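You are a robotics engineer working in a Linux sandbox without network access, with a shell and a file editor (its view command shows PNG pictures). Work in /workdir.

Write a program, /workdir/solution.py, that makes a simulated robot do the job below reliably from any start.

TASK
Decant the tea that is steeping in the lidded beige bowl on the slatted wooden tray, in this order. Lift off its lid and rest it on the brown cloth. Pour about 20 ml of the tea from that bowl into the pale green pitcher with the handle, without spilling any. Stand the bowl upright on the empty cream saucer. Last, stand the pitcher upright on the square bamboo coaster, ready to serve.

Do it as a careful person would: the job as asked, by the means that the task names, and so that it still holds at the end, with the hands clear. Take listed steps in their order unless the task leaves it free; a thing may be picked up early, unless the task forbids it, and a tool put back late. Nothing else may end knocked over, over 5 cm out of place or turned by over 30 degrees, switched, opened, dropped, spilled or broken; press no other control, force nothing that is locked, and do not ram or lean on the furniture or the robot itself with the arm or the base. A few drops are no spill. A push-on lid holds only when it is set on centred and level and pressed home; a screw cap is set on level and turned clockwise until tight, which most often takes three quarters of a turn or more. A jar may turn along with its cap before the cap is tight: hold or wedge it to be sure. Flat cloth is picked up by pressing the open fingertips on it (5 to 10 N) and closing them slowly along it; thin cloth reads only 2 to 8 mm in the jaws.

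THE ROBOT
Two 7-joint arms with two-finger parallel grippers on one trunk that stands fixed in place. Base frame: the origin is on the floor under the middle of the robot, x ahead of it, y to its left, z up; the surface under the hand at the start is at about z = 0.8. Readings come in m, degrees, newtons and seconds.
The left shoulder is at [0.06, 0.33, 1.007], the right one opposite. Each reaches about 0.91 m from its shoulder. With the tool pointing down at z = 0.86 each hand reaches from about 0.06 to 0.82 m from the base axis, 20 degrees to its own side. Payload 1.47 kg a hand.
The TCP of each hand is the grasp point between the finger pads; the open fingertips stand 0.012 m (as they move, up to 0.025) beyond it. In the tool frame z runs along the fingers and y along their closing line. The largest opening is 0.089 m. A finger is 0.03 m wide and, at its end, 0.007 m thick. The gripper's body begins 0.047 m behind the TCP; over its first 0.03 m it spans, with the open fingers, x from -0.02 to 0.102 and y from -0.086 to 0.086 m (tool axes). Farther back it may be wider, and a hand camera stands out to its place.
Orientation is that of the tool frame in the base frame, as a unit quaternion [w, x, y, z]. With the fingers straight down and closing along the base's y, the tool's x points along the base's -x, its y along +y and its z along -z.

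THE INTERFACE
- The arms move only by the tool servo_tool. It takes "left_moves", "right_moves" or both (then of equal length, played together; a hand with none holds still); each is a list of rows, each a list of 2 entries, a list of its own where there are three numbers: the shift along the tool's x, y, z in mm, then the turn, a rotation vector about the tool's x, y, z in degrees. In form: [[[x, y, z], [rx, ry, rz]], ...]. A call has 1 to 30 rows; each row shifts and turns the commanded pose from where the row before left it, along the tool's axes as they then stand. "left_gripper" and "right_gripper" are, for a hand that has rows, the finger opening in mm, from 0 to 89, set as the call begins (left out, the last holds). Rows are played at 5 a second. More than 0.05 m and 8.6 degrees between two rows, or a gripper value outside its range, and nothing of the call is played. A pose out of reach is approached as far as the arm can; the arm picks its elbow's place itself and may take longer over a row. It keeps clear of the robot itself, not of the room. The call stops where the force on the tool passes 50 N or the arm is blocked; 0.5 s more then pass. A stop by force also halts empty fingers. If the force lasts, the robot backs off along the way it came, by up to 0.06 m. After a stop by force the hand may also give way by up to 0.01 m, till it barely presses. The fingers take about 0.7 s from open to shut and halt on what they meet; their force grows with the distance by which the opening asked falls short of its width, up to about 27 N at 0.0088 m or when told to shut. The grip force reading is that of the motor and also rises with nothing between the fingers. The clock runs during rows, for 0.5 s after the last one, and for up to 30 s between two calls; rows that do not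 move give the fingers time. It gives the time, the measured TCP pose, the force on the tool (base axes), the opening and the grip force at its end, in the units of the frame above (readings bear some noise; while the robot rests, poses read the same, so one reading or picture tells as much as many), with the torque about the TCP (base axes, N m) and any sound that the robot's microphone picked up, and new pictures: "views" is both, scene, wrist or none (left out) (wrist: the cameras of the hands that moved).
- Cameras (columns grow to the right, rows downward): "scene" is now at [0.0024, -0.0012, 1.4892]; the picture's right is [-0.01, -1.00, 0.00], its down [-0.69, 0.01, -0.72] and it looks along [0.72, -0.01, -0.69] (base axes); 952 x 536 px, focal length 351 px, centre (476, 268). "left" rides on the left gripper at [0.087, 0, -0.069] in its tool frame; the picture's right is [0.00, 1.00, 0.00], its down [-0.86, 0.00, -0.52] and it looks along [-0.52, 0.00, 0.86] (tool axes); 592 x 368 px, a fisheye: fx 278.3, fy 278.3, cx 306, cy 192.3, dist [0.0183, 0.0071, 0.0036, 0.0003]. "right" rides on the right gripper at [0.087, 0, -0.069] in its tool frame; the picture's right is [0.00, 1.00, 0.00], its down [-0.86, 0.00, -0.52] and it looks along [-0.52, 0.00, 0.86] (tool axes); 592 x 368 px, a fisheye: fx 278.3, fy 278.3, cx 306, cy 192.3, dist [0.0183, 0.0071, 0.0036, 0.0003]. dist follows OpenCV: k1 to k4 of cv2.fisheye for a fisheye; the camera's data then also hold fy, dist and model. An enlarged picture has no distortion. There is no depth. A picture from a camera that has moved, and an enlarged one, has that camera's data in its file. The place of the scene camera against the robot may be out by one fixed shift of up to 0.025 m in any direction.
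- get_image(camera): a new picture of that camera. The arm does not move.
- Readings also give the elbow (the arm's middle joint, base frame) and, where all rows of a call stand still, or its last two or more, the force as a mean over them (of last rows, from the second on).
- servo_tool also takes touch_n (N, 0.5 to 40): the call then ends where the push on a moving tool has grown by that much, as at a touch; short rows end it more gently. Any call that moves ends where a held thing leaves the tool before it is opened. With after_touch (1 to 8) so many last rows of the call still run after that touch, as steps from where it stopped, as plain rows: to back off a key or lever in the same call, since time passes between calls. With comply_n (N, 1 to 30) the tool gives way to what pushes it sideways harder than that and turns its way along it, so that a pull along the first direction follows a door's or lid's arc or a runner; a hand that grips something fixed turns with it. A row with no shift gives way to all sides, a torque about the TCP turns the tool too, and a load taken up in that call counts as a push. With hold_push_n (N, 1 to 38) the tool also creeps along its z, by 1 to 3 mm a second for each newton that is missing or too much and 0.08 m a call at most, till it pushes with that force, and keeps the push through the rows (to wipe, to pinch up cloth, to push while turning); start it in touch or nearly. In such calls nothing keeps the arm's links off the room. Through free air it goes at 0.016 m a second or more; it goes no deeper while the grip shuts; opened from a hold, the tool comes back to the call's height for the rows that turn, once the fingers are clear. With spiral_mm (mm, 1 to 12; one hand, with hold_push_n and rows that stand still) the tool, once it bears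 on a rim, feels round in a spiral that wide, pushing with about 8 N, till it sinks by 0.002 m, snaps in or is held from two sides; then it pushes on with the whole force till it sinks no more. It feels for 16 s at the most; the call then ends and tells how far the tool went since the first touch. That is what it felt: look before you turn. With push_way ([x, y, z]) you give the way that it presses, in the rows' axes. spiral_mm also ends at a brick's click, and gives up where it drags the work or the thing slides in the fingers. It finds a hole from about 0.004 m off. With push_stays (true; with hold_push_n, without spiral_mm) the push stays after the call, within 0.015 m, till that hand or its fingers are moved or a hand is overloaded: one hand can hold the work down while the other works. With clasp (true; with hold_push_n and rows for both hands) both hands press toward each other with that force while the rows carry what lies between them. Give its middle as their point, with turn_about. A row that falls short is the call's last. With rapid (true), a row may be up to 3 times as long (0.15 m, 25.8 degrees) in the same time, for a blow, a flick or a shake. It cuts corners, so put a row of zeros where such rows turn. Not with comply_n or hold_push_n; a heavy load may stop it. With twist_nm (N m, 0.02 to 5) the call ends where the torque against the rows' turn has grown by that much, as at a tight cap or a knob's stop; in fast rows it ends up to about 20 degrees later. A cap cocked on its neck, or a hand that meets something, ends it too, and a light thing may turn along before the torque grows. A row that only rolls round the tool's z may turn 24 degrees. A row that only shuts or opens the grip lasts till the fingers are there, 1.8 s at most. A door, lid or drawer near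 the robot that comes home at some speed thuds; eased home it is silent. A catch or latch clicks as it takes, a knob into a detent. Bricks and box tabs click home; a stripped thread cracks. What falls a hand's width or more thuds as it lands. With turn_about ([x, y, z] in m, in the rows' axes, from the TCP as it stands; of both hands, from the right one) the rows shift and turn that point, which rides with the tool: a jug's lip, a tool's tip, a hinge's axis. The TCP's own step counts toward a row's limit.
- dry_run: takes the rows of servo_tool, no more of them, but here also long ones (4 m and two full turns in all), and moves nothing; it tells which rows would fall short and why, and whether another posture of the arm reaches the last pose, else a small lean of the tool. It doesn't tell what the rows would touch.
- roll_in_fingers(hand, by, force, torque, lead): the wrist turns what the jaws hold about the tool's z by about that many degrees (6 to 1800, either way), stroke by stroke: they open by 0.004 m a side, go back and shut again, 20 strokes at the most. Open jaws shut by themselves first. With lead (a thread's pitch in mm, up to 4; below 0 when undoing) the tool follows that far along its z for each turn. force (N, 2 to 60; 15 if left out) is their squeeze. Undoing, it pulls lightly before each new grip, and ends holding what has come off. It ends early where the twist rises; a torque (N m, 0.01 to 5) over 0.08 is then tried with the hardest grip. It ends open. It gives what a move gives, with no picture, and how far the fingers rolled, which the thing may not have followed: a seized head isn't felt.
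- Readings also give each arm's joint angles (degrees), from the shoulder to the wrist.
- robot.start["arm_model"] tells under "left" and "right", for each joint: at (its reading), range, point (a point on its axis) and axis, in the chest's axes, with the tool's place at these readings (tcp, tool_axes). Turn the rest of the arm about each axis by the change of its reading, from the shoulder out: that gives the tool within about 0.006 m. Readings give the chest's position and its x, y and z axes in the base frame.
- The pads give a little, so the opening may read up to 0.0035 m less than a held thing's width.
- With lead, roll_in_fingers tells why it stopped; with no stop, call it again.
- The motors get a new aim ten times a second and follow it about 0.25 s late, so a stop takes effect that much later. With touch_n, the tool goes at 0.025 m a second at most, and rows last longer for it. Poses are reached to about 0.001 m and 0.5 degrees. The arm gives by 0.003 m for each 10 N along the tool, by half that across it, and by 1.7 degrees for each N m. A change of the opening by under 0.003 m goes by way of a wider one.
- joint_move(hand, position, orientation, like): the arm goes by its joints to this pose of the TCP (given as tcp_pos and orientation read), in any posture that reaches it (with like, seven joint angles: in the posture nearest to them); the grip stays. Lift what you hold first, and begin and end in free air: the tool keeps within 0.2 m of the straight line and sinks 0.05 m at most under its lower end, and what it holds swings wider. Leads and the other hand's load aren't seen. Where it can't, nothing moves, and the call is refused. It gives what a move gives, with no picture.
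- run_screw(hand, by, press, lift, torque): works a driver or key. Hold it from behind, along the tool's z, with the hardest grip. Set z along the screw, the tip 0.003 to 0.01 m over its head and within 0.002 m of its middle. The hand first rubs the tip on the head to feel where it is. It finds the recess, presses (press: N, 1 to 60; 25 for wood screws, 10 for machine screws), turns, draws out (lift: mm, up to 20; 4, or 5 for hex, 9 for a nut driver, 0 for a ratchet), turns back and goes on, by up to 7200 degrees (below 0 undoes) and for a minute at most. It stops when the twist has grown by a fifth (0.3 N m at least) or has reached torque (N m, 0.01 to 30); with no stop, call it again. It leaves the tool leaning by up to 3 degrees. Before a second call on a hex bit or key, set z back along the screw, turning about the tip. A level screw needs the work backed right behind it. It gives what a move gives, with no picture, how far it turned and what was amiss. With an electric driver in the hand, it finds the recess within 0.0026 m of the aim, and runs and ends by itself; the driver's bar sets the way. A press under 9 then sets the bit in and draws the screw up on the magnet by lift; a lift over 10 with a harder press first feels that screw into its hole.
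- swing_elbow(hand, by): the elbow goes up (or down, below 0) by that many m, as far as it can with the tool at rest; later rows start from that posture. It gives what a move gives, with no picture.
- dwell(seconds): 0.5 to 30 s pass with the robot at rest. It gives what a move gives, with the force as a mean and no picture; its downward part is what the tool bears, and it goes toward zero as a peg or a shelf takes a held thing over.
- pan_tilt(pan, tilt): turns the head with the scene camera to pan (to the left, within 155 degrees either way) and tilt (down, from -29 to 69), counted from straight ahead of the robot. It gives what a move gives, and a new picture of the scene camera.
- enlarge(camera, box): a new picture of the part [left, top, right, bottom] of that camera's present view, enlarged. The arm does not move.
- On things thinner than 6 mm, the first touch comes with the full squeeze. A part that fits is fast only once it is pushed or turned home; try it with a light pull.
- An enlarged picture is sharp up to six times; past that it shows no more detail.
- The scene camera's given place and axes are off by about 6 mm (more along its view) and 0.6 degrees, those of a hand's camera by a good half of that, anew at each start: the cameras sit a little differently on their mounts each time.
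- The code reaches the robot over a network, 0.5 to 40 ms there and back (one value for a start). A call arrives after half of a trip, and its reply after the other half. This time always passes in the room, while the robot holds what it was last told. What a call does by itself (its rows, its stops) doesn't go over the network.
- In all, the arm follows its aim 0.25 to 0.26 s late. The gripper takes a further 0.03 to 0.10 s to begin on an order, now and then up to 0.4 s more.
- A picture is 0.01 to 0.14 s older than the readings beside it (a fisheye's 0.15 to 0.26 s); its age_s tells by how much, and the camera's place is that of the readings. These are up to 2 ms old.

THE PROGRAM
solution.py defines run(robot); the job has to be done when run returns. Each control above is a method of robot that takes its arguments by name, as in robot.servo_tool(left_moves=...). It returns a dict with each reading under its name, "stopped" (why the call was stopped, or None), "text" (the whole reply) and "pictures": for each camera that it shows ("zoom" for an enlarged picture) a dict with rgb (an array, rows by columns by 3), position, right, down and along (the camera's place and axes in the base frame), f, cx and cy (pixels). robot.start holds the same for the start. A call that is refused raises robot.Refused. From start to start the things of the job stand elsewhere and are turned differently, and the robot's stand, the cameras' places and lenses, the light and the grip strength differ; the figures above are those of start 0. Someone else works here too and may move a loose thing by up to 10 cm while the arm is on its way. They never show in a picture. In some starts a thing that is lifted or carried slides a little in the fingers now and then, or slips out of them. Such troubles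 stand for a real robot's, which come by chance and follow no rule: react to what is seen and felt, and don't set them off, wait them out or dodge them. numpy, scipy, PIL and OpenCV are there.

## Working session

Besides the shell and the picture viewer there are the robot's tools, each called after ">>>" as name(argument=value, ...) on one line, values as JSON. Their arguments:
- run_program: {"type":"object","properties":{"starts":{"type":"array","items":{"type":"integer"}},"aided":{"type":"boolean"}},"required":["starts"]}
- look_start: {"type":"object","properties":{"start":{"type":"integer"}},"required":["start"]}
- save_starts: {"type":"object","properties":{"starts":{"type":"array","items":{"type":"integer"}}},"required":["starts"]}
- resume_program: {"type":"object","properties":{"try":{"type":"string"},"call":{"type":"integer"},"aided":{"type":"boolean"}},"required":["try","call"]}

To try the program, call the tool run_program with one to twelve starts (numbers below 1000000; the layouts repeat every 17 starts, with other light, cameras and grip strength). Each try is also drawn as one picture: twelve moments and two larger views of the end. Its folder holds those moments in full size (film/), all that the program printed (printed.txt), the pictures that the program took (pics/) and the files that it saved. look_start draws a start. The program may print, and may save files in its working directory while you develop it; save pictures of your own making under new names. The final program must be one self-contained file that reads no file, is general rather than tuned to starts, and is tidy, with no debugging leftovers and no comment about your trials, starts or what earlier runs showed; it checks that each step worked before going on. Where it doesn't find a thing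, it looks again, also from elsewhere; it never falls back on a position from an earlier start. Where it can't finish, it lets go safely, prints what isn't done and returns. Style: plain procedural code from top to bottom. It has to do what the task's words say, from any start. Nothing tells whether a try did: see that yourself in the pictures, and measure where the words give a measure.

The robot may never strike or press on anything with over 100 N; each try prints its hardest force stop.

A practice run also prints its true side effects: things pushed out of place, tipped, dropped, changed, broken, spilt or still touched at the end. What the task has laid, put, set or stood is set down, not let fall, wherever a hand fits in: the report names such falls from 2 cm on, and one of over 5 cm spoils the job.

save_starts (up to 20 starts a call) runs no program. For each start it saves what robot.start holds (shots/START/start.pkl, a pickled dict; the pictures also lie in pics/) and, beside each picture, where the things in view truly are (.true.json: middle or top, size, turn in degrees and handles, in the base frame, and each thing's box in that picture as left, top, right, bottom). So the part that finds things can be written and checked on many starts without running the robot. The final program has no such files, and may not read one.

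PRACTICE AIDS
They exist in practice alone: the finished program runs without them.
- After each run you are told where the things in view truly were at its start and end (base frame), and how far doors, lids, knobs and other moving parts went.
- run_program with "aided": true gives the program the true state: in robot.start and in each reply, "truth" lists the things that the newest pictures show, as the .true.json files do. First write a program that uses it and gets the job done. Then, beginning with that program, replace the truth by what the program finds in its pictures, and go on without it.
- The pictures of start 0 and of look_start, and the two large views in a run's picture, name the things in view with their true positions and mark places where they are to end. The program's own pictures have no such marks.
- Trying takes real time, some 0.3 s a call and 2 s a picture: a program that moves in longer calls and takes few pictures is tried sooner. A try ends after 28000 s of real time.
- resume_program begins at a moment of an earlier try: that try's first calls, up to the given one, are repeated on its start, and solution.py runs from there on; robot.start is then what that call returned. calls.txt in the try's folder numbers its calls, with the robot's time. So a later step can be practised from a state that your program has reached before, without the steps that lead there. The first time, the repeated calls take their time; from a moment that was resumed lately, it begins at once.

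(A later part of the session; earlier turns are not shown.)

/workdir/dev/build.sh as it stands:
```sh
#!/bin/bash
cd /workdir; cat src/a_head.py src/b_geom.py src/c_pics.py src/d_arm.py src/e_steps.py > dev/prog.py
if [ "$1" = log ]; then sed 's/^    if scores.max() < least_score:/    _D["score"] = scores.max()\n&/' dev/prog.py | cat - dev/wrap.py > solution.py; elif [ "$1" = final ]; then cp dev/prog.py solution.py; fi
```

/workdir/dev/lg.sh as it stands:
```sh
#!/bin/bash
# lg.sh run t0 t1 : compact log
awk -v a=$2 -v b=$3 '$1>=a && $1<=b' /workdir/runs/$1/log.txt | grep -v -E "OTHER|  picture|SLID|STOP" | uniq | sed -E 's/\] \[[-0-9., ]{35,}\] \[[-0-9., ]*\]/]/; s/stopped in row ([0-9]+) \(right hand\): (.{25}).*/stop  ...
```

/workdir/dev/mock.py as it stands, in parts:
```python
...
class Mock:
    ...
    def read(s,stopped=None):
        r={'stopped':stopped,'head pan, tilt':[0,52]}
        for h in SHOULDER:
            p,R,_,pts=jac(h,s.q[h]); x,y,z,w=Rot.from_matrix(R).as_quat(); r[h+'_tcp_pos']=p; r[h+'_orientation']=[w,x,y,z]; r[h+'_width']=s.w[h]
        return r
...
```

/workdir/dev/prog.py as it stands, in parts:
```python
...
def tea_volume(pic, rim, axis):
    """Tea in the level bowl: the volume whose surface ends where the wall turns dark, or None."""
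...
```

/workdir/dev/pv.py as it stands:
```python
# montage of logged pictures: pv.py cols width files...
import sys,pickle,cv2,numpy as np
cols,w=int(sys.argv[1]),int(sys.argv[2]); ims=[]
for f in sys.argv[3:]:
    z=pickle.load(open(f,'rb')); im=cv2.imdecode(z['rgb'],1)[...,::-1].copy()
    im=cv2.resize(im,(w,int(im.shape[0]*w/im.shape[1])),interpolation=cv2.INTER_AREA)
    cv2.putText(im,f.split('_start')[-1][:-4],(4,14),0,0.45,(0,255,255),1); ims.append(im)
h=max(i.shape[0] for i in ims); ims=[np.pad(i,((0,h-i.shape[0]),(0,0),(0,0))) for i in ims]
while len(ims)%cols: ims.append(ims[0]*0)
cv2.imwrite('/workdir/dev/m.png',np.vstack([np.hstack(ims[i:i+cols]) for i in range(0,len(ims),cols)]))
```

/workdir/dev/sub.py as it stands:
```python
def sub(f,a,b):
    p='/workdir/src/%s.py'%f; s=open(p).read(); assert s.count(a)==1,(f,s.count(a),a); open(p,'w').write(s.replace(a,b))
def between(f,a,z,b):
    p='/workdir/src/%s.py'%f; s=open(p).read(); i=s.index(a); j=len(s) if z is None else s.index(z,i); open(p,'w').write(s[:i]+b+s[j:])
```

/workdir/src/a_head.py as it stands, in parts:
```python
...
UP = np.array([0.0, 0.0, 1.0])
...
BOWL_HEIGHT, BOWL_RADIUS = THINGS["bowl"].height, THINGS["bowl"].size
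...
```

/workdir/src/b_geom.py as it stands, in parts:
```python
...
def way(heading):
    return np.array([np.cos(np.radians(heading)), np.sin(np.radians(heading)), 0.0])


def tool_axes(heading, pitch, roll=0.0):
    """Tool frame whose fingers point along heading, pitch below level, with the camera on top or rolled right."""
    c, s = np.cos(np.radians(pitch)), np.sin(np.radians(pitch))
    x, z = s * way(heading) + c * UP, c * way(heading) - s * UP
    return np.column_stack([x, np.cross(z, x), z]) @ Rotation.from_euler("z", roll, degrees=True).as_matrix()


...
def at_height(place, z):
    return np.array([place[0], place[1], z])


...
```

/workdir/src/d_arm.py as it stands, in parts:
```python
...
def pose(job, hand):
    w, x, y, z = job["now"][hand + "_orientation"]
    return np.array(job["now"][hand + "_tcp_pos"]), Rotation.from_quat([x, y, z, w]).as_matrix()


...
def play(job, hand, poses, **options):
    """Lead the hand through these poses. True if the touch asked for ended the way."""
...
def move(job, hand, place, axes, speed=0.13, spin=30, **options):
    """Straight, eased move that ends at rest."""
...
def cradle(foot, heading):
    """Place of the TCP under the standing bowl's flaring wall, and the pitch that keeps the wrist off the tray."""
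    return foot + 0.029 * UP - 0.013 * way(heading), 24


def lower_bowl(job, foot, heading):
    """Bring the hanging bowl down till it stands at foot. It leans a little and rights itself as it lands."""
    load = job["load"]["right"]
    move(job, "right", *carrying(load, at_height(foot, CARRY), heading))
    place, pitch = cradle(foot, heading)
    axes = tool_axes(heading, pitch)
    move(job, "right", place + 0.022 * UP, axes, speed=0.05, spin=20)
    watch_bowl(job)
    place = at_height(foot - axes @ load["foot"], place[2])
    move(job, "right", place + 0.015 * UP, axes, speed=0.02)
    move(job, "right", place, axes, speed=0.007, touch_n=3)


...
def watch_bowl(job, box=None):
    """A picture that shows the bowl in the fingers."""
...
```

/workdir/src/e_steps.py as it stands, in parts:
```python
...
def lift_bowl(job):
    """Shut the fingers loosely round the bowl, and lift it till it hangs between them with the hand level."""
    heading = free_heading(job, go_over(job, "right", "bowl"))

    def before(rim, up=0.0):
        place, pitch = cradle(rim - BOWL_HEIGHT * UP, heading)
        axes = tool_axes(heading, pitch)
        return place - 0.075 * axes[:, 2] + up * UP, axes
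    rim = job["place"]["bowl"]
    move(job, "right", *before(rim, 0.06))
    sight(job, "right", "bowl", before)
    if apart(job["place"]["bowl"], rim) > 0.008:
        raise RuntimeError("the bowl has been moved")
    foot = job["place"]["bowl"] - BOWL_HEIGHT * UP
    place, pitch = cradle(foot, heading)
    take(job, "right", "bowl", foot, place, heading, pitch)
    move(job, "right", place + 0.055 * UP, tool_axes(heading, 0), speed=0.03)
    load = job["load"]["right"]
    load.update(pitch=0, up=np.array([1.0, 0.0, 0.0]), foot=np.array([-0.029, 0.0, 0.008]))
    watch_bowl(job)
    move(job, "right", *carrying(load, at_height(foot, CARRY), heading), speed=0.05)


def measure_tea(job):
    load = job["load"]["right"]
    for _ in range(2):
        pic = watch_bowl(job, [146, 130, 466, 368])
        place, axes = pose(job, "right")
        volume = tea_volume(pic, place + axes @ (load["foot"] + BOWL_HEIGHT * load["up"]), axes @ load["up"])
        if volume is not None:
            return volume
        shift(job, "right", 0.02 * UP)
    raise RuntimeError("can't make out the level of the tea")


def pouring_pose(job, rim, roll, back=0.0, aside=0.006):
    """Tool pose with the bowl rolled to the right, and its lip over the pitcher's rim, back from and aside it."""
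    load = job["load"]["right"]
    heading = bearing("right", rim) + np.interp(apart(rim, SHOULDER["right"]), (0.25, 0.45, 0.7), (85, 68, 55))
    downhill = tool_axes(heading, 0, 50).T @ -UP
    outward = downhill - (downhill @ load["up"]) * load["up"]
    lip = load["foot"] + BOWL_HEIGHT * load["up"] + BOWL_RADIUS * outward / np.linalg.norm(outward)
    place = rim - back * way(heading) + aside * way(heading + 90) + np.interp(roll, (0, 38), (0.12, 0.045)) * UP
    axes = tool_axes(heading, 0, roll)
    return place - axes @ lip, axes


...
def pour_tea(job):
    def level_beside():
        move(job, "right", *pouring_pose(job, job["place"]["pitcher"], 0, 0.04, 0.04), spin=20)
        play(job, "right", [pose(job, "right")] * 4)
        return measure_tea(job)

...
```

```bash
cd /workdir; dev/lg.sh 038_start67 60 232; dev/lg.sh 038_start68 60 135
```

```text
60.7 pour_tea/lift_bowl/go_over/travel r [634.6, -188, 1051.3] 0.0452 0.1  
62.2 pour_tea/lift_bowl/go_over/sight r [634, -184.8, 1050.5] 0.0452 0.0  
62.2    find bowl [673.3, -177, 905.5] score 0.95 err [-0.7, 0]
62.2    find cup [633.2, -111.4, 882] score 0.74 err None
62.2    find cup None score 0.34 err None
62.2    find saucer [754.7, -152.5, 861] score 0.81 err [-1.3, 0.5]
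66.4 pour_tea/lift_bowl r [643.7, -253.1, 969.4] 0.0452 0.1  
68.4 pour_tea/lift_bowl/sight r [644.4, -253.2, 909.7] 0.0452 0.0  
68.4    find bowl [674.2, -176.9, 905.5] score 0.91 err [0.2, 0.1]
73.7 pour_tea/lift_bowl/take r [668.8, -187.9, 878.1] 0.0889 0.0  
73.7 MOVED saucer [0.756, -0.153, 0.857] [0.759, -0.123, 0.857] 0
75.0 pour_tea/lift_bowl/take/set_fingers r [668.9, -188.2, 878.1] 0.0741 0.3  
78.3 pour_tea/lift_bowl r [669.7, -189.8, 933.9] 0.0743 1.4   | [3, 1, 11] 12 -89.0
78.3    follow True [-24.3, 0.3, 15.5] tilt 10.8 side -0.2 fwd -11.0 err [-0.5, -0.4, 0]
80.5 pour_tea/lift_bowl r [668.3, -190.4, 961.1] 0.0743 1.2   | [4, 0, 10] 12 -90.0
85.7 pour_tea r [314.1, 134.4, 965.6] 0.0743 1.7   | [3, 1, 10] 11 -40.0
87.0 pour_tea r [314.2, 134.2, 965.5] 0.0743 1.2   | [3, 1, 10] 11 -40.0
87.0    follow True [-24.7, 0.9, 14.5] tilt 10.2 side -0.9 fwd -10.1 err [0, -0.2, -0.7]
87.0    tea 33.0
89.7 pour_tea/sight r [306.8, 128.2, 935.5] 0.0743 0.8   | [3, 1, 10] 27 -46.0
89.7    follow True [-24.7, 0.6, 15.1] tilt 27.1 side -0.7 fwd -10.4 err [-0.8, -0.3, 0]
89.7    find pitcher [361.3, 217.3, 873] score 0.88 err [0.9, 2.5]
91.9 pour_tea/sight r [307.7, 188.9, 929] 0.0743 1.6   | [4, 0, 9] 33 -46.0
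91.9    follow True [-24.7, 1, 14.8] tilt 32.3 side -1.1 fwd -10.0 err [-0.6, 0.5, -0.8]
91.9    find pitcher [361.5, 217.3, 873] score 0.85 err [1.1, 2.5]
95.4 pour_tea/tip_bowl r [310, 188.6, 929.5] 0.0743 1.1   | [3, 0, 10] 46 -51.0
95.4    follow True [-24.8, 1, 15.5] tilt 45.1 side -1.3 fwd -10.4 err [-0.3, 0.8, -0.9]
97.7 pour_tea/tip_bowl r [311.1, 190.2, 934.5] 0.0743 0.9   | [3, 1, 10] 51 -54.0
97.7    follow True [-25.8, 1.6, 16.4] tilt 50.8 side -1.0 fwd -10.8 err [-1.6, 0.9, -1.3]
101.8 pour_tea/tip_bowl r [312.6, 191.3, 939] 0.0743 0.9   | [3, 0, 10] 54 -55.0
101.8    follow True [-25.1, 0.9, 14.1] tilt 53.5 side -1.3 fwd -9.4 err [-0.3, -0.4, -0.8]
104.6 pour_tea/tip_bowl r [309.3, 188.3, 928.1] 0.0743 1.0   | [3, 0, 10] 33 -47.0
107.8 pour_tea r [307.3, 141, 964.3] 0.0743 1.4   | [4, 1, 10] 10 -39.0
109.1 pour_tea r [307.3, 141.1, 964.3] 0.0743 2.0   | [4, 1, 10] 10 -39.0
109.1    follow True [-24.7, 0.8, 14.2] tilt 9.7 side -1.0 fwd -9.5 err [-0.2, -0.5, -0.8]
109.1    tea None
111.0 pour_tea/measure_tea/measure_tea/shift r [307.4, 141, 984.2] 0.0743 1.4   | [3, 0, 9] 10 -39.0
111.0    follow True [-25.1, 0.6, 14.3] tilt 10.4 side -0.7 fwd -10.3 err [0, 0.1, -0.3]
111.0    tea 11.5
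111.0 Poured 22 ml.
111.0 ===== stand_bowl
116.2 stand_bowl r [610.2, -175.6, 978.5] 0.0743 1.3   | [4, 1, 10] 10 -94.0
118.8 stand_bowl/sight r [621.6, -181.4, 974.6] 0.0743 0.6   | [3, 1, 9] 31 -101.0
118.8    follow True [-24.9, 1.3, 13.9] tilt 30.1 side -1.1 fwd -9.3 err [-0.6, 0.2, -0.4]
118.8    find saucer [758.6, -122.5, 861] score 1.00 err [-0.4, 0.5]
120.7 stand_bowl/sight r [625.5, -155.7, 974] 0.0743 0.8   | [3, 1, 9] 31 -100.0
120.7    follow True [-25, 1.6, 13.3] tilt 29.8 side -1.3 fwd -9.1 err [0.1, -0.4, -0.2]
120.7    find saucer [758.9, -123, 861] score 1.00 err [-0.1, 0]
123.4 stand_bowl/set_down/lower_bowl r [751.4, -134.8, 961.6] 0.0743 1.5   | [3, 1, 10] 10 -92.0
126.2 stand_bowl/set_down/lower_bowl r [754.8, -134.7, 904.6] 0.0743 1.1   | [4, 0, 10] 14 -92.0
126.2    follow True [-24.7, 0.7, 14.7] tilt 14.0 side -0.5 fwd -9.9 err [0.3, -0.5, -0.7]
128.2 stand_bowl/set_down/lower_bowl r [756.5, -125.9, 898.2] 0.0743 1.0   | [3, 1, 10] 14 -92.0
131.7 stand_bowl/set_down/lower_bowl r [756.7, -126.2, 882.4] 0.0743 1.1   | [5, 0, 11] 0 -92.0
132.8 stand_bowl/set_down/set_fingers r [756.1, -126.6, 883.7] 0.0773 0.0  
132.8      now at bowl [0.761, -0.115, 0.882] 0
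134.2 stand_bowl/set_down/draw_back/set_fingers r [756.3, -126.8, 884.6] 0.0854 0.1  
137.1 stand_bowl/set_down/draw_back/shift r [730.9, -185.6, 913.2] 0.0854 0.1  
138.6 stand_bowl/sight r [732.9, -182.6, 929] 0.0854 0.0  
138.6    find bowl [761, -116, 909.5] score 1.00 err [0, -1]
138.6    find saucer None score 0.13 err None
138.6 ===== stand_pitcher
141.2 stand_pitcher/go_over/rise/shift r [732.9, -183, 1030] 0.0854 0.1  
144.1 stand_pitcher/go_over/travel r [342.1, 182.5, 1018.9] 0.0854 0.2  
145.7 stand_pitcher/go_over/sight r [342.4, 182.3, 1017.9] 0.0854 0.2  
145.7    find pitcher [361, 215.4, 873] score 0.94 err [0.6, 0.6]
145.7    handle 250.0 -109.0
148.4 stand_pitcher r [360.9, 215.4, 952.9] 0.0888 0.1  
150.1 stand_pitcher/sight r [361, 214.7, 912.9] 0.0888 0.1  
150.1    find pitcher [361.1, 214, 873] score 0.80 err [0.7, -0.7]
155.6 stand_pitcher/take r [360.7, 215.5, 835.2] 0.0888 0.1  
156.9 stand_pitcher/take/set_fingers r [360.7, 215.5, 835.3] 0.0792 20.3  
158.7 stand_pitcher r [361, 214.9, 849.9] 0.0792 20.4   | [-14, 0, -2] 0 -109.0
162.0 stand_pitcher r [325, 27.4, 850.8] 0.0764 20.6   | [9, -1, 14] 1 -52.0
162.9 stand_pitcher/check_load r [325.1, 27.3, 851] 0.0764 20.9   | [9, -1, 14] 1 -52.0
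165.4 stand_pitcher r [326, 26.2, 908.4] 0.0747 17.6   | [11, 0, 15] 5 -50.0
166.4 stand_pitcher/check_load r [326, 26.2, 908.1] 0.0747 17.2   | [11, 0, 16] 5 -50.0
168.9 stand_pitcher/sight r [342, -124, 909.8] 0.0747 17.3   | [11, 0, 16] 4 -50.0
168.9    find coaster [297.6, -80.4, 807] score 0.96 err [-0.4, -0.4]
171.8 stand_pitcher/set_down r [296, -80.2, 893.5] 0.0747 18.0   | [12, 0, 15] 4 -49.0
177.7 stand_pitcher/set_down r [296.3, -80.6, 862.7] 0.0747 16.7  stop 27 the force on the tool cha | [12, 1, 16] 4 -49.0
178.8 stand_pitcher/set_down/set_fingers r [296.4, -80.5, 863.7] 0.078 0.0  
178.8      now at pitcher [0.289, -0.076, 0.842] 6
179.9 stand_pitcher/set_down/draw_back/set_fingers r [296.4, -80.5, 864.8] 0.089 0.0  
182.6 stand_pitcher/set_down/draw_back/shift r [296.6, -80.8, 934.6] 0.089 0.1  
184.3 stand_pitcher/sight r [297.1, -81.4, 967] 0.089 0.0  
184.3    find pitcher [283, -69, 877] score 0.76 err [2, -4]
186.0 stand_pitcher/sight r [282.9, -68.3, 966.6] 0.089 0.0  
186.0    find pitcher [283.6, -69.4, 877] score 0.72 err [2.5, -4.4]
186.0    find coaster None score 0.12 err None
186.0 stand_pitcher: the pitcher is not in the middle of the coaster
186.0 ===== let_go
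187.6 let_go/draw_back/set_fingers r [283, -68.5, 967.6] 0.089 0.1  
190.5 let_go/draw_back/shift r [283.3, -68.4, 1037.8] 0.089 0.0  
192.6 let_go/park/travel r [470.2, -379.7, 1220.2] 0.089 0.0  
193.3 let_go/park/travel l [470.1, 379.4, 1220] 0.0889 0.2  
193.3 ===== stand_pitcher
195.2 stand_pitcher/go_over/travel r [257, -100.1, 1021.7] 0.089 0.1  
196.7 stand_pitcher/go_over/sight r [257.5, -100.3, 1023.4] 0.089 0.0  
196.7    find pitcher [280.8, -67.9, 877] score 0.95 err [-0.3, -2.9]
196.7    handle 304.0 -54.0
200.6 stand_pitcher r [281.9, -67.5, 956.4] 0.089 0.1  
202.3 stand_pitcher/sight r [280.4, -68.2, 917.5] 0.089 0.1  
202.3    find pitcher [283, -69.8, 877] score 0.69 err [2, -4.7]
207.9 stand_pitcher/take r [283.5, -68.5, 839.4] 0.089 0.0  
209.2 stand_pitcher/take/set_fingers r [283.6, -68.3, 840.5] 0.0792 20.9  
211.5 stand_pitcher r [283.4, -68.9, 880.7] 0.0785 20.4   | [-10, 3, 0] 6 -54.0
213.4 stand_pitcher/sight r [333.8, -119.7, 881.8] 0.0785 20.8   | [-10, 2, 0] 6 -38.0
213.4    find coaster [297.6, -80.4, 807] score 0.93 err [-0.4, -0.4]
216.2 stand_pitcher/set_down r [297.4, -78.9, 864.9] 0.0785 20.8   | [-10, 3, 0] 6 -38.0
220.9 stand_pitcher/set_down r [297.9, -78.9, 841.5] 0.0785 21.0  stop 21 the force on the tool cha | [-9, 3, -1] 6 -38.0
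222.0 stand_pitcher/set_down/set_fingers r [298, -79, 842.5] 0.0822 0.0  
222.0      now at pitcher [0.304, -0.081, 0.841] 0
223.2 stand_pitcher/set_down/draw_back/set_fingers r [297.9, -79, 843.6] 0.0889 0.0  
225.9 stand_pitcher/set_down/draw_back/shift r [297.5, -79, 914.2] 0.0889 0.1  
227.8 stand_pitcher/sight r [297.1, -80.4, 966.3] 0.0889 0.0  
227.8    find pitcher [293.1, -72.9, 877] score 0.71 err [-0.2, -0.2]
227.8    find coaster None score 0.12 err None
230.1 stand_pitcher/park/rise/shift r [297.6, -80.3, 1030.1] 0.0889 0.1  


60.7 pour_tea/lift_bowl/go_over/travel r [635.1, -186.2, 1050.8] 0.045 0.0  
62.3 pour_tea/lift_bowl/go_over/sight r [636.1, -185.7, 1051] 0.045 0.0  
62.3    find bowl [674.9, -176, 905.5] score 0.94 err [0.9, 1]
62.3    find cup [635.5, -110.3, 882] score 0.73 err None
62.3    find cup None score 0.34 err None
62.3    find saucer [757.4, -151.5, 861] score 0.84 err [1.4, 1.5]
66.5 pour_tea/lift_bowl r [645.6, -250.7, 968.5] 0.045 0.1  
68.5 pour_tea/lift_bowl/sight r [645.2, -252.6, 911.2] 0.045 0.1  
68.5    find bowl [674.4, -177.4, 905.5] score 0.95 err [0.4, -0.4]
73.9 pour_tea/lift_bowl/take r [669.5, -190.4, 879.2] 0.0888 0.0  
75.3 pour_tea/lift_bowl/take/set_fingers r [669.4, -190.3, 879.2] 0.0745 0.7  
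78.6 pour_tea/lift_bowl r [669.4, -189.6, 934.1] 0.0745 0.8   | [4, 0, 12] 13 -90.0
78.6    follow True [-24.6, 0.1, 19.2] tilt 13.1 side 0.5 fwd -13.3 err [0.3, 0.1, -1.4]
80.7 pour_tea/lift_bowl r [667.8, -194.7, 961.6] 0.0745 1.6   | [3, 0, 12] 12 -90.0
85.1 pour_tea r [318.1, -87.5, 965.8] 0.0745 1.5   | [4, 0, 11] 11 -47.0
86.4 pour_tea r [318.5, -87.6, 965.9] 0.0745 1.2   | [4, 0, 11] 11 -47.0
86.4    follow True [-25, 0.8, 18.3] tilt 12.1 side -0.3 fwd -12.2 err [0.5, 1.2, -1.8]
86.4    tea 33.75
89.2 pour_tea/sight r [309.2, -91.6, 936.1] 0.0745 1.2   | [3, 0, 12] 28 -53.0
89.2    follow True [-25, 0.7, 17.9] tilt 28.2 side -0.1 fwd -11.4 err [0, 0.4, -0.9]
89.2    find pitcher [374.8, -15.7, 873] score 0.88 err [-0.2, 0.8]
91.4 pour_tea/sight r [320.1, -39.2, 930.1] 0.0745 0.8   | [3, 0, 12] 33 -54.0 | [4, 1, 11] 33 -54.0
91.4    follow True [-24.9, 0.8, 18.1] tilt 33.7 side -0.2 fwd -11.8 err [-1.1, 0.9, -1.1]
91.4    find pitcher [374.2, -16.2, 873] score 1.00 err [-0.9, 0.3]
94.7 pour_tea/tip_bowl r [321, -38.3, 930.1] 0.0745 1.4   | [4, 0, 12] 44 -58.0
94.7    follow True [-25.3, 1, 17.7] tilt 43.1 side -1.1 fwd -10.6 err [-1.3, 0, -1.6]
97.3 pour_tea/tip_bowl r [320.4, -38.8, 935.3] 0.0745 1.6   | [3, 0, 12] 51 -61.0
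97.3    follow True [-25.3, 1.5, 17.7] tilt 50.2 side -1.4 fwd -10.7 err [-0.6, 0.6, -1]
101.5 pour_tea/tip_bowl r [323, -39.7, 937.6] 0.0745 1.5   | [4, 0, 12] 55 -63.0
101.5    follow True [-25.5, 1.5, 18.3] tilt 53.2 side -1.6 fwd -11.1 err [-1.4, 0.9, -1.8]
104.4 pour_tea/tip_bowl r [318.9, -39.9, 929.8] 0.0745 1.7   | [4, 0, 12] 34 -55.0
107.6 pour_tea r [313, -85.3, 963.2] 0.0745 1.1   | [4, 0, 11] 11 -46.0
108.9 pour_tea r [313, -85.2, 963.2] 0.0745 1.1   | [4, 0, 11] 11 -46.0
108.9    follow True [-25.4, 1, 17.8] tilt 11.0 side -0.7 fwd -11.1 err [0.6, 1.4, -1.8]
108.9    tea None
110.8 pour_tea/measure_tea/measure_tea/shift r [312.6, -85.6, 983.2] 0.0745 1.5   | [4, 0, 12] 11 -46.0
110.8    follow True [-25, 0.9, 17.7] tilt 11.0 side -0.6 fwd -11.1 err [0.3, 0.9, -1.4]
110.8    tea None
112.7 pour_tea/measure_tea/measure_tea/shift r [312.9, -84, 1003.6] 0.0745 1.4   | [3, 0, 12] 11 -46.0
112.7 pour_tea: can't make out the level of the tea
112.7 ===== let_go
115.1 let_go r [313.3, -85.7, 962.5] 0.0745 1.3   | [3, 0, 12] 11 -46.0
119.5 let_go r [665.4, -193, 961.6] 0.0745 1.5   | [3, 0, 12] 11 -90.0
121.0 let_go/set_down/lower_bowl r [667.5, -194.2, 962.1] 0.0745 1.5   | [4, 0, 12] 11 -90.0
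123.7 let_go/set_down/lower_bowl r [670.9, -189.6, 902] 0.0745 1.2   | [4, 0, 12] 13 -90.0
123.7    follow True [-25, 0.4, 17.6] tilt 12.5 side 0.1 fwd -11.1 err [0.6, -0.4, -1.7]
125.9 let_go/set_down/lower_bowl r [672.2, -181.8, 892.5] 0.0745 0.9   | [4, 0, 12] 13 -90.0
129.3 let_go/set_down/lower_bowl r [670.5, -184.3, 879.2] 0.0738 0.9   | [4, 0, 9] 4 -89.0
130.4 let_go/set_down/set_fingers r [670.4, -184.4, 880] 0.0771 0.4  
130.4      now at bowl [0.674, -0.177, 0.878] 1
131.8 let_go/set_down/draw_back/set_fingers r [670.4, -184.3, 881] 0.0852 0.1  
134.5 let_go/set_down/draw_back/shift r [647.4, -242.7, 910.2] 0.0852 0.0  
```

```bash
cd /workdir; ls runs/038_start67/*.pkl | xargs -n1 basename | tr '\n' ' '; ls runs/038_start68/*.pkl | xargs -n1 basename | head -24| tr '\n' ' '
```

```text
01_look_round.pkl 02_look_round.pkl 03_look_round.pkl 04_look_round.pkl 05_look_round.pkl 06_look_round.pkl 07_look_round.pkl 08_look_round.pkl 09_rest_lid.pkl 10_rest_lid.pkl 11_rest_lid.pkl 12_pour_tea.pkl 13_pour_tea.pkl 14_pour_tea.pkl 15_pour_tea.pkl 16_pour_tea.pkl 17_pour_tea.pkl 18_pour_tea.pkl 19_pour_tea.pkl 20_pour_tea.pkl 21_pour_tea.pkl 22_pour_tea.pkl 23_stand_bowl.pkl 24_stand_bowl.pkl 25_stand_bowl.pkl 26_stand_bowl.pkl 27_stand_pitcher.pkl 28_stand_pitcher.pkl 29_stand_pitcher.pkl 30_stand_pitcher.pkl 31_stand_pitcher.pkl 32_stand_pitcher.pkl 33_stand_pitcher.pkl 34_stand_pitcher.pkl 35_stand_pitcher.pkl 01_look_round.pkl 02_look_round.pkl 03_look_round.pkl 04_look_round.pkl 05_look_round.pkl 06_look_round.pkl 07_look_round.pkl 08_look_round.pkl 09_rest_lid.pkl 10_rest_lid.pkl 11_rest_lid.pkl 12_pour_tea.pkl 13_pour_tea.pkl 14_pour_tea.pkl 15_pour_tea.pkl 16_pour_tea.pkl 17_pour_tea.pkl 18_pour_tea.pkl 19_pour_tea.pkl 20_pour_tea.pkl 21_pour_tea.pkl 22_pour_tea.pkl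 23_let_go.pkl 24_pour_tea.pkl xargs: basename: terminated by signal 13
```

```bash
cd /workdir; python dev/pv.py 3 520 runs/038_start67/{14,15,16,17,18,19,20,21,23}_*.pkl
```

```text
(no output)
```

View /workdir/dev/m.png

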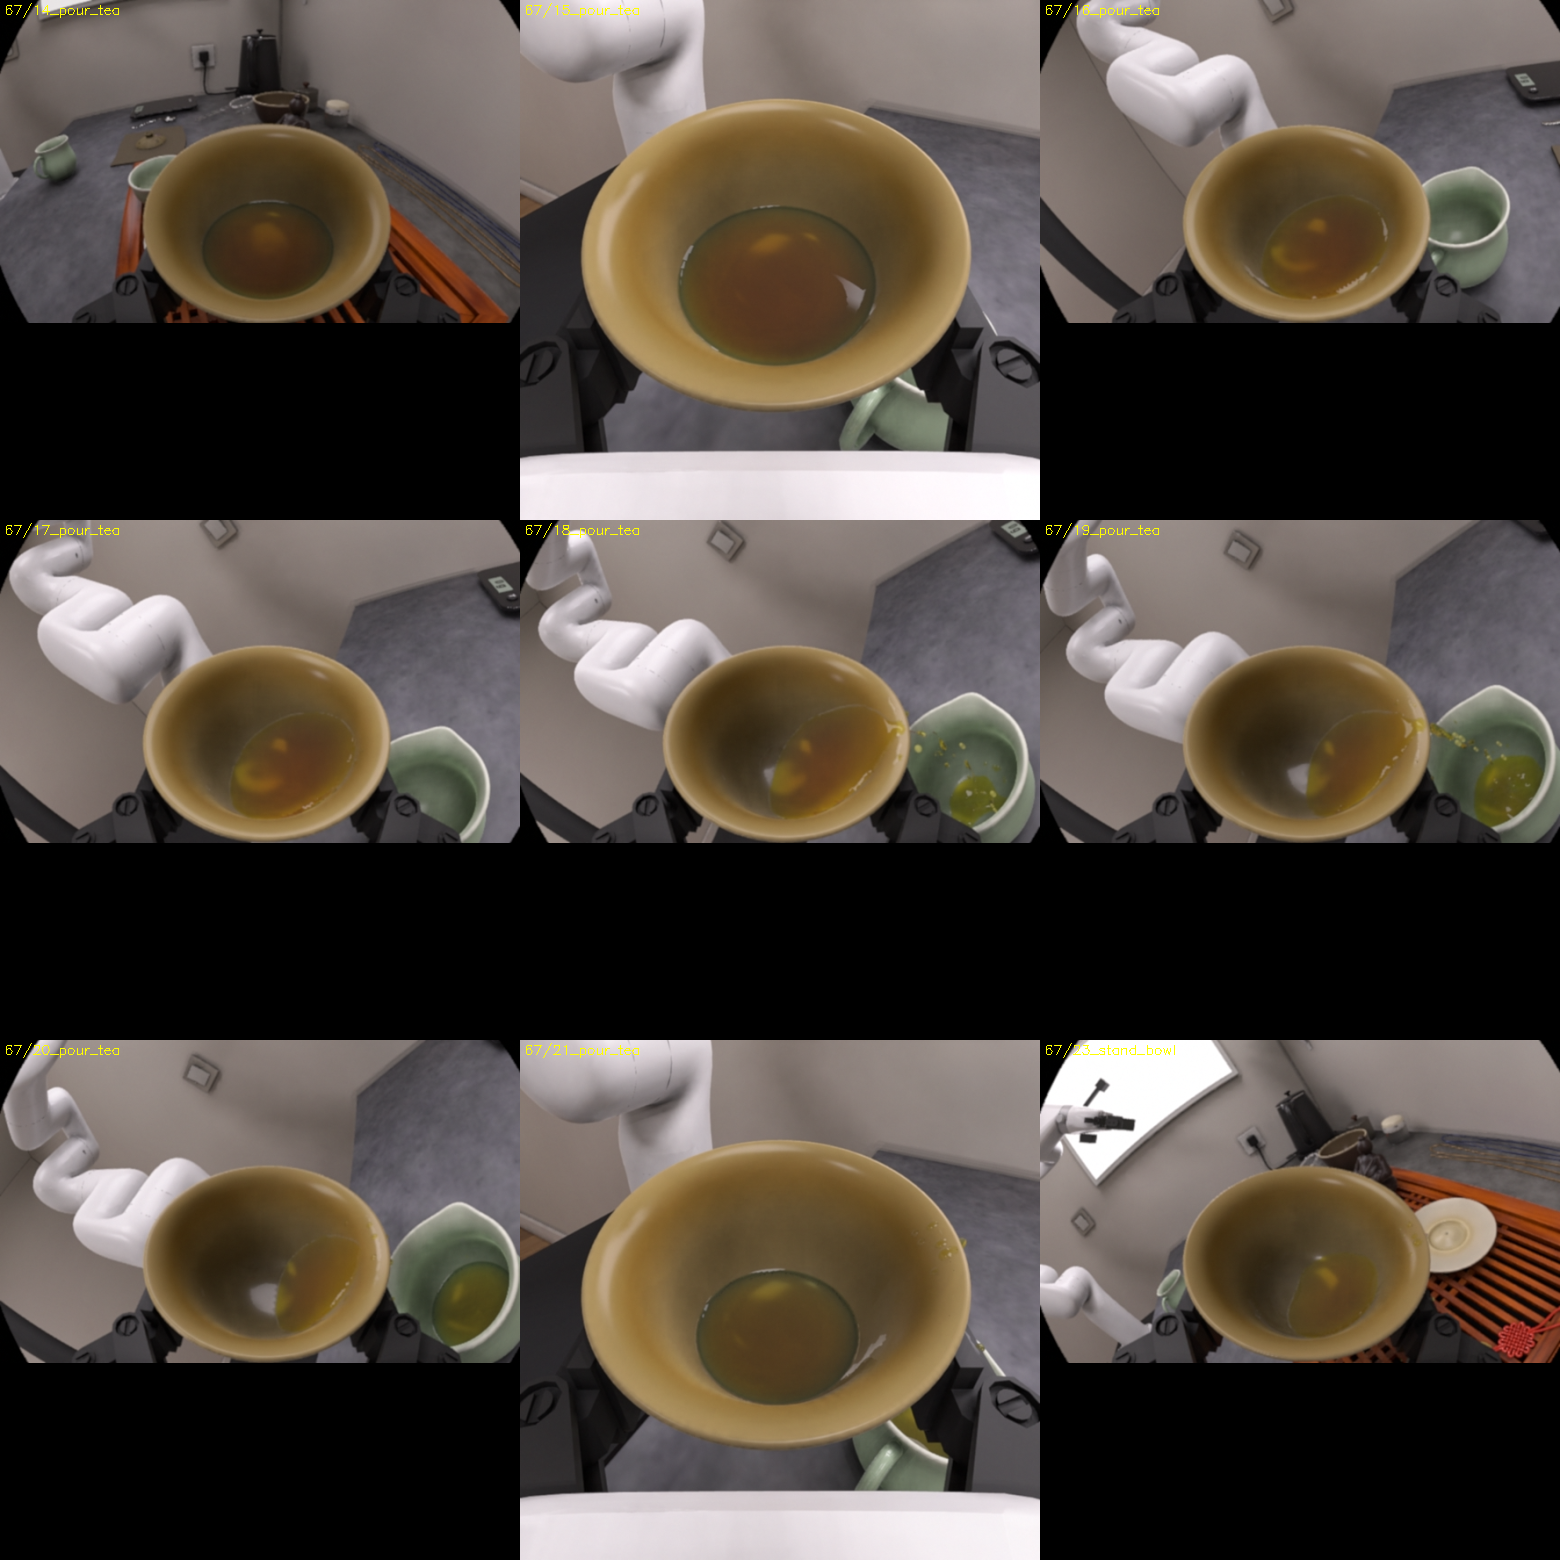

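```bash
cd /workdir; cat > /tmp/ed.py <<'E'
exec(open('/workdir/dev/sub.py').read())
between('e_steps','def measure_tea','def pouring_pose','''def measure_tea(job):
    """Hold the bowl level, let the tea come to rest and tell how much it is."""
    load = job["load"]["right"]
    for _ in range(3):
        place, axes = pose(job, "right")
        levelling = Rotation.align_vectors([UP], [axes @ load["up"]])[0].as_matrix()
        move(job, "right", place + 0.005 * UP, levelling @ axes, spin=10)
        play(job, "right", [pose(job, "right")] * 4)
        pic = watch_bowl(job, [156, 110, 456, 368])
        place, axes = pose(job, "right")
        up = axes @ load["up"]
        volume = tea_volume(pic, place + axes @ load["foot"] + BOWL_HEIGHT * up, up)
        if volume is not None and up[2] > np.cos(np.radians(4)):
            return volume
    raise RuntimeError("can't make out the level of the tea")


''')
sub('e_steps','''        play(job, "right", [pose(job, "right")] * 4)
        return measure_tea(job)''','''        return measure_tea(job)''')
sub('e_steps','''up=np.array([1.0, 0.0, 0.0]), foot=np.array([-0.029, 0.0, 0.008]))''','''up=tool_axes(0, 8).T @ UP * [1, 1, -1] * [1, 1, -1], foot=np.array([-0.026, 0.0, 0.012]))''')
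sub('e_steps','''tool_axes(0, 8).T @ UP * [1, 1, -1] * [1, 1, -1]''','''tool_axes(0, 8).T @ UP''')
sub('d_arm','0.013 * way(heading), 24','0.011 * way(heading), 24')
sub('d_arm','''    place = at_height(foot - axes @ load["foot"], place[2])''','''    place = at_height(foot - axes @ (load["foot"] + 0.03 * load["up"]), place[2])''')
E
python /tmp/ed.py; dev/build.sh log
```

```text
(no output)
```

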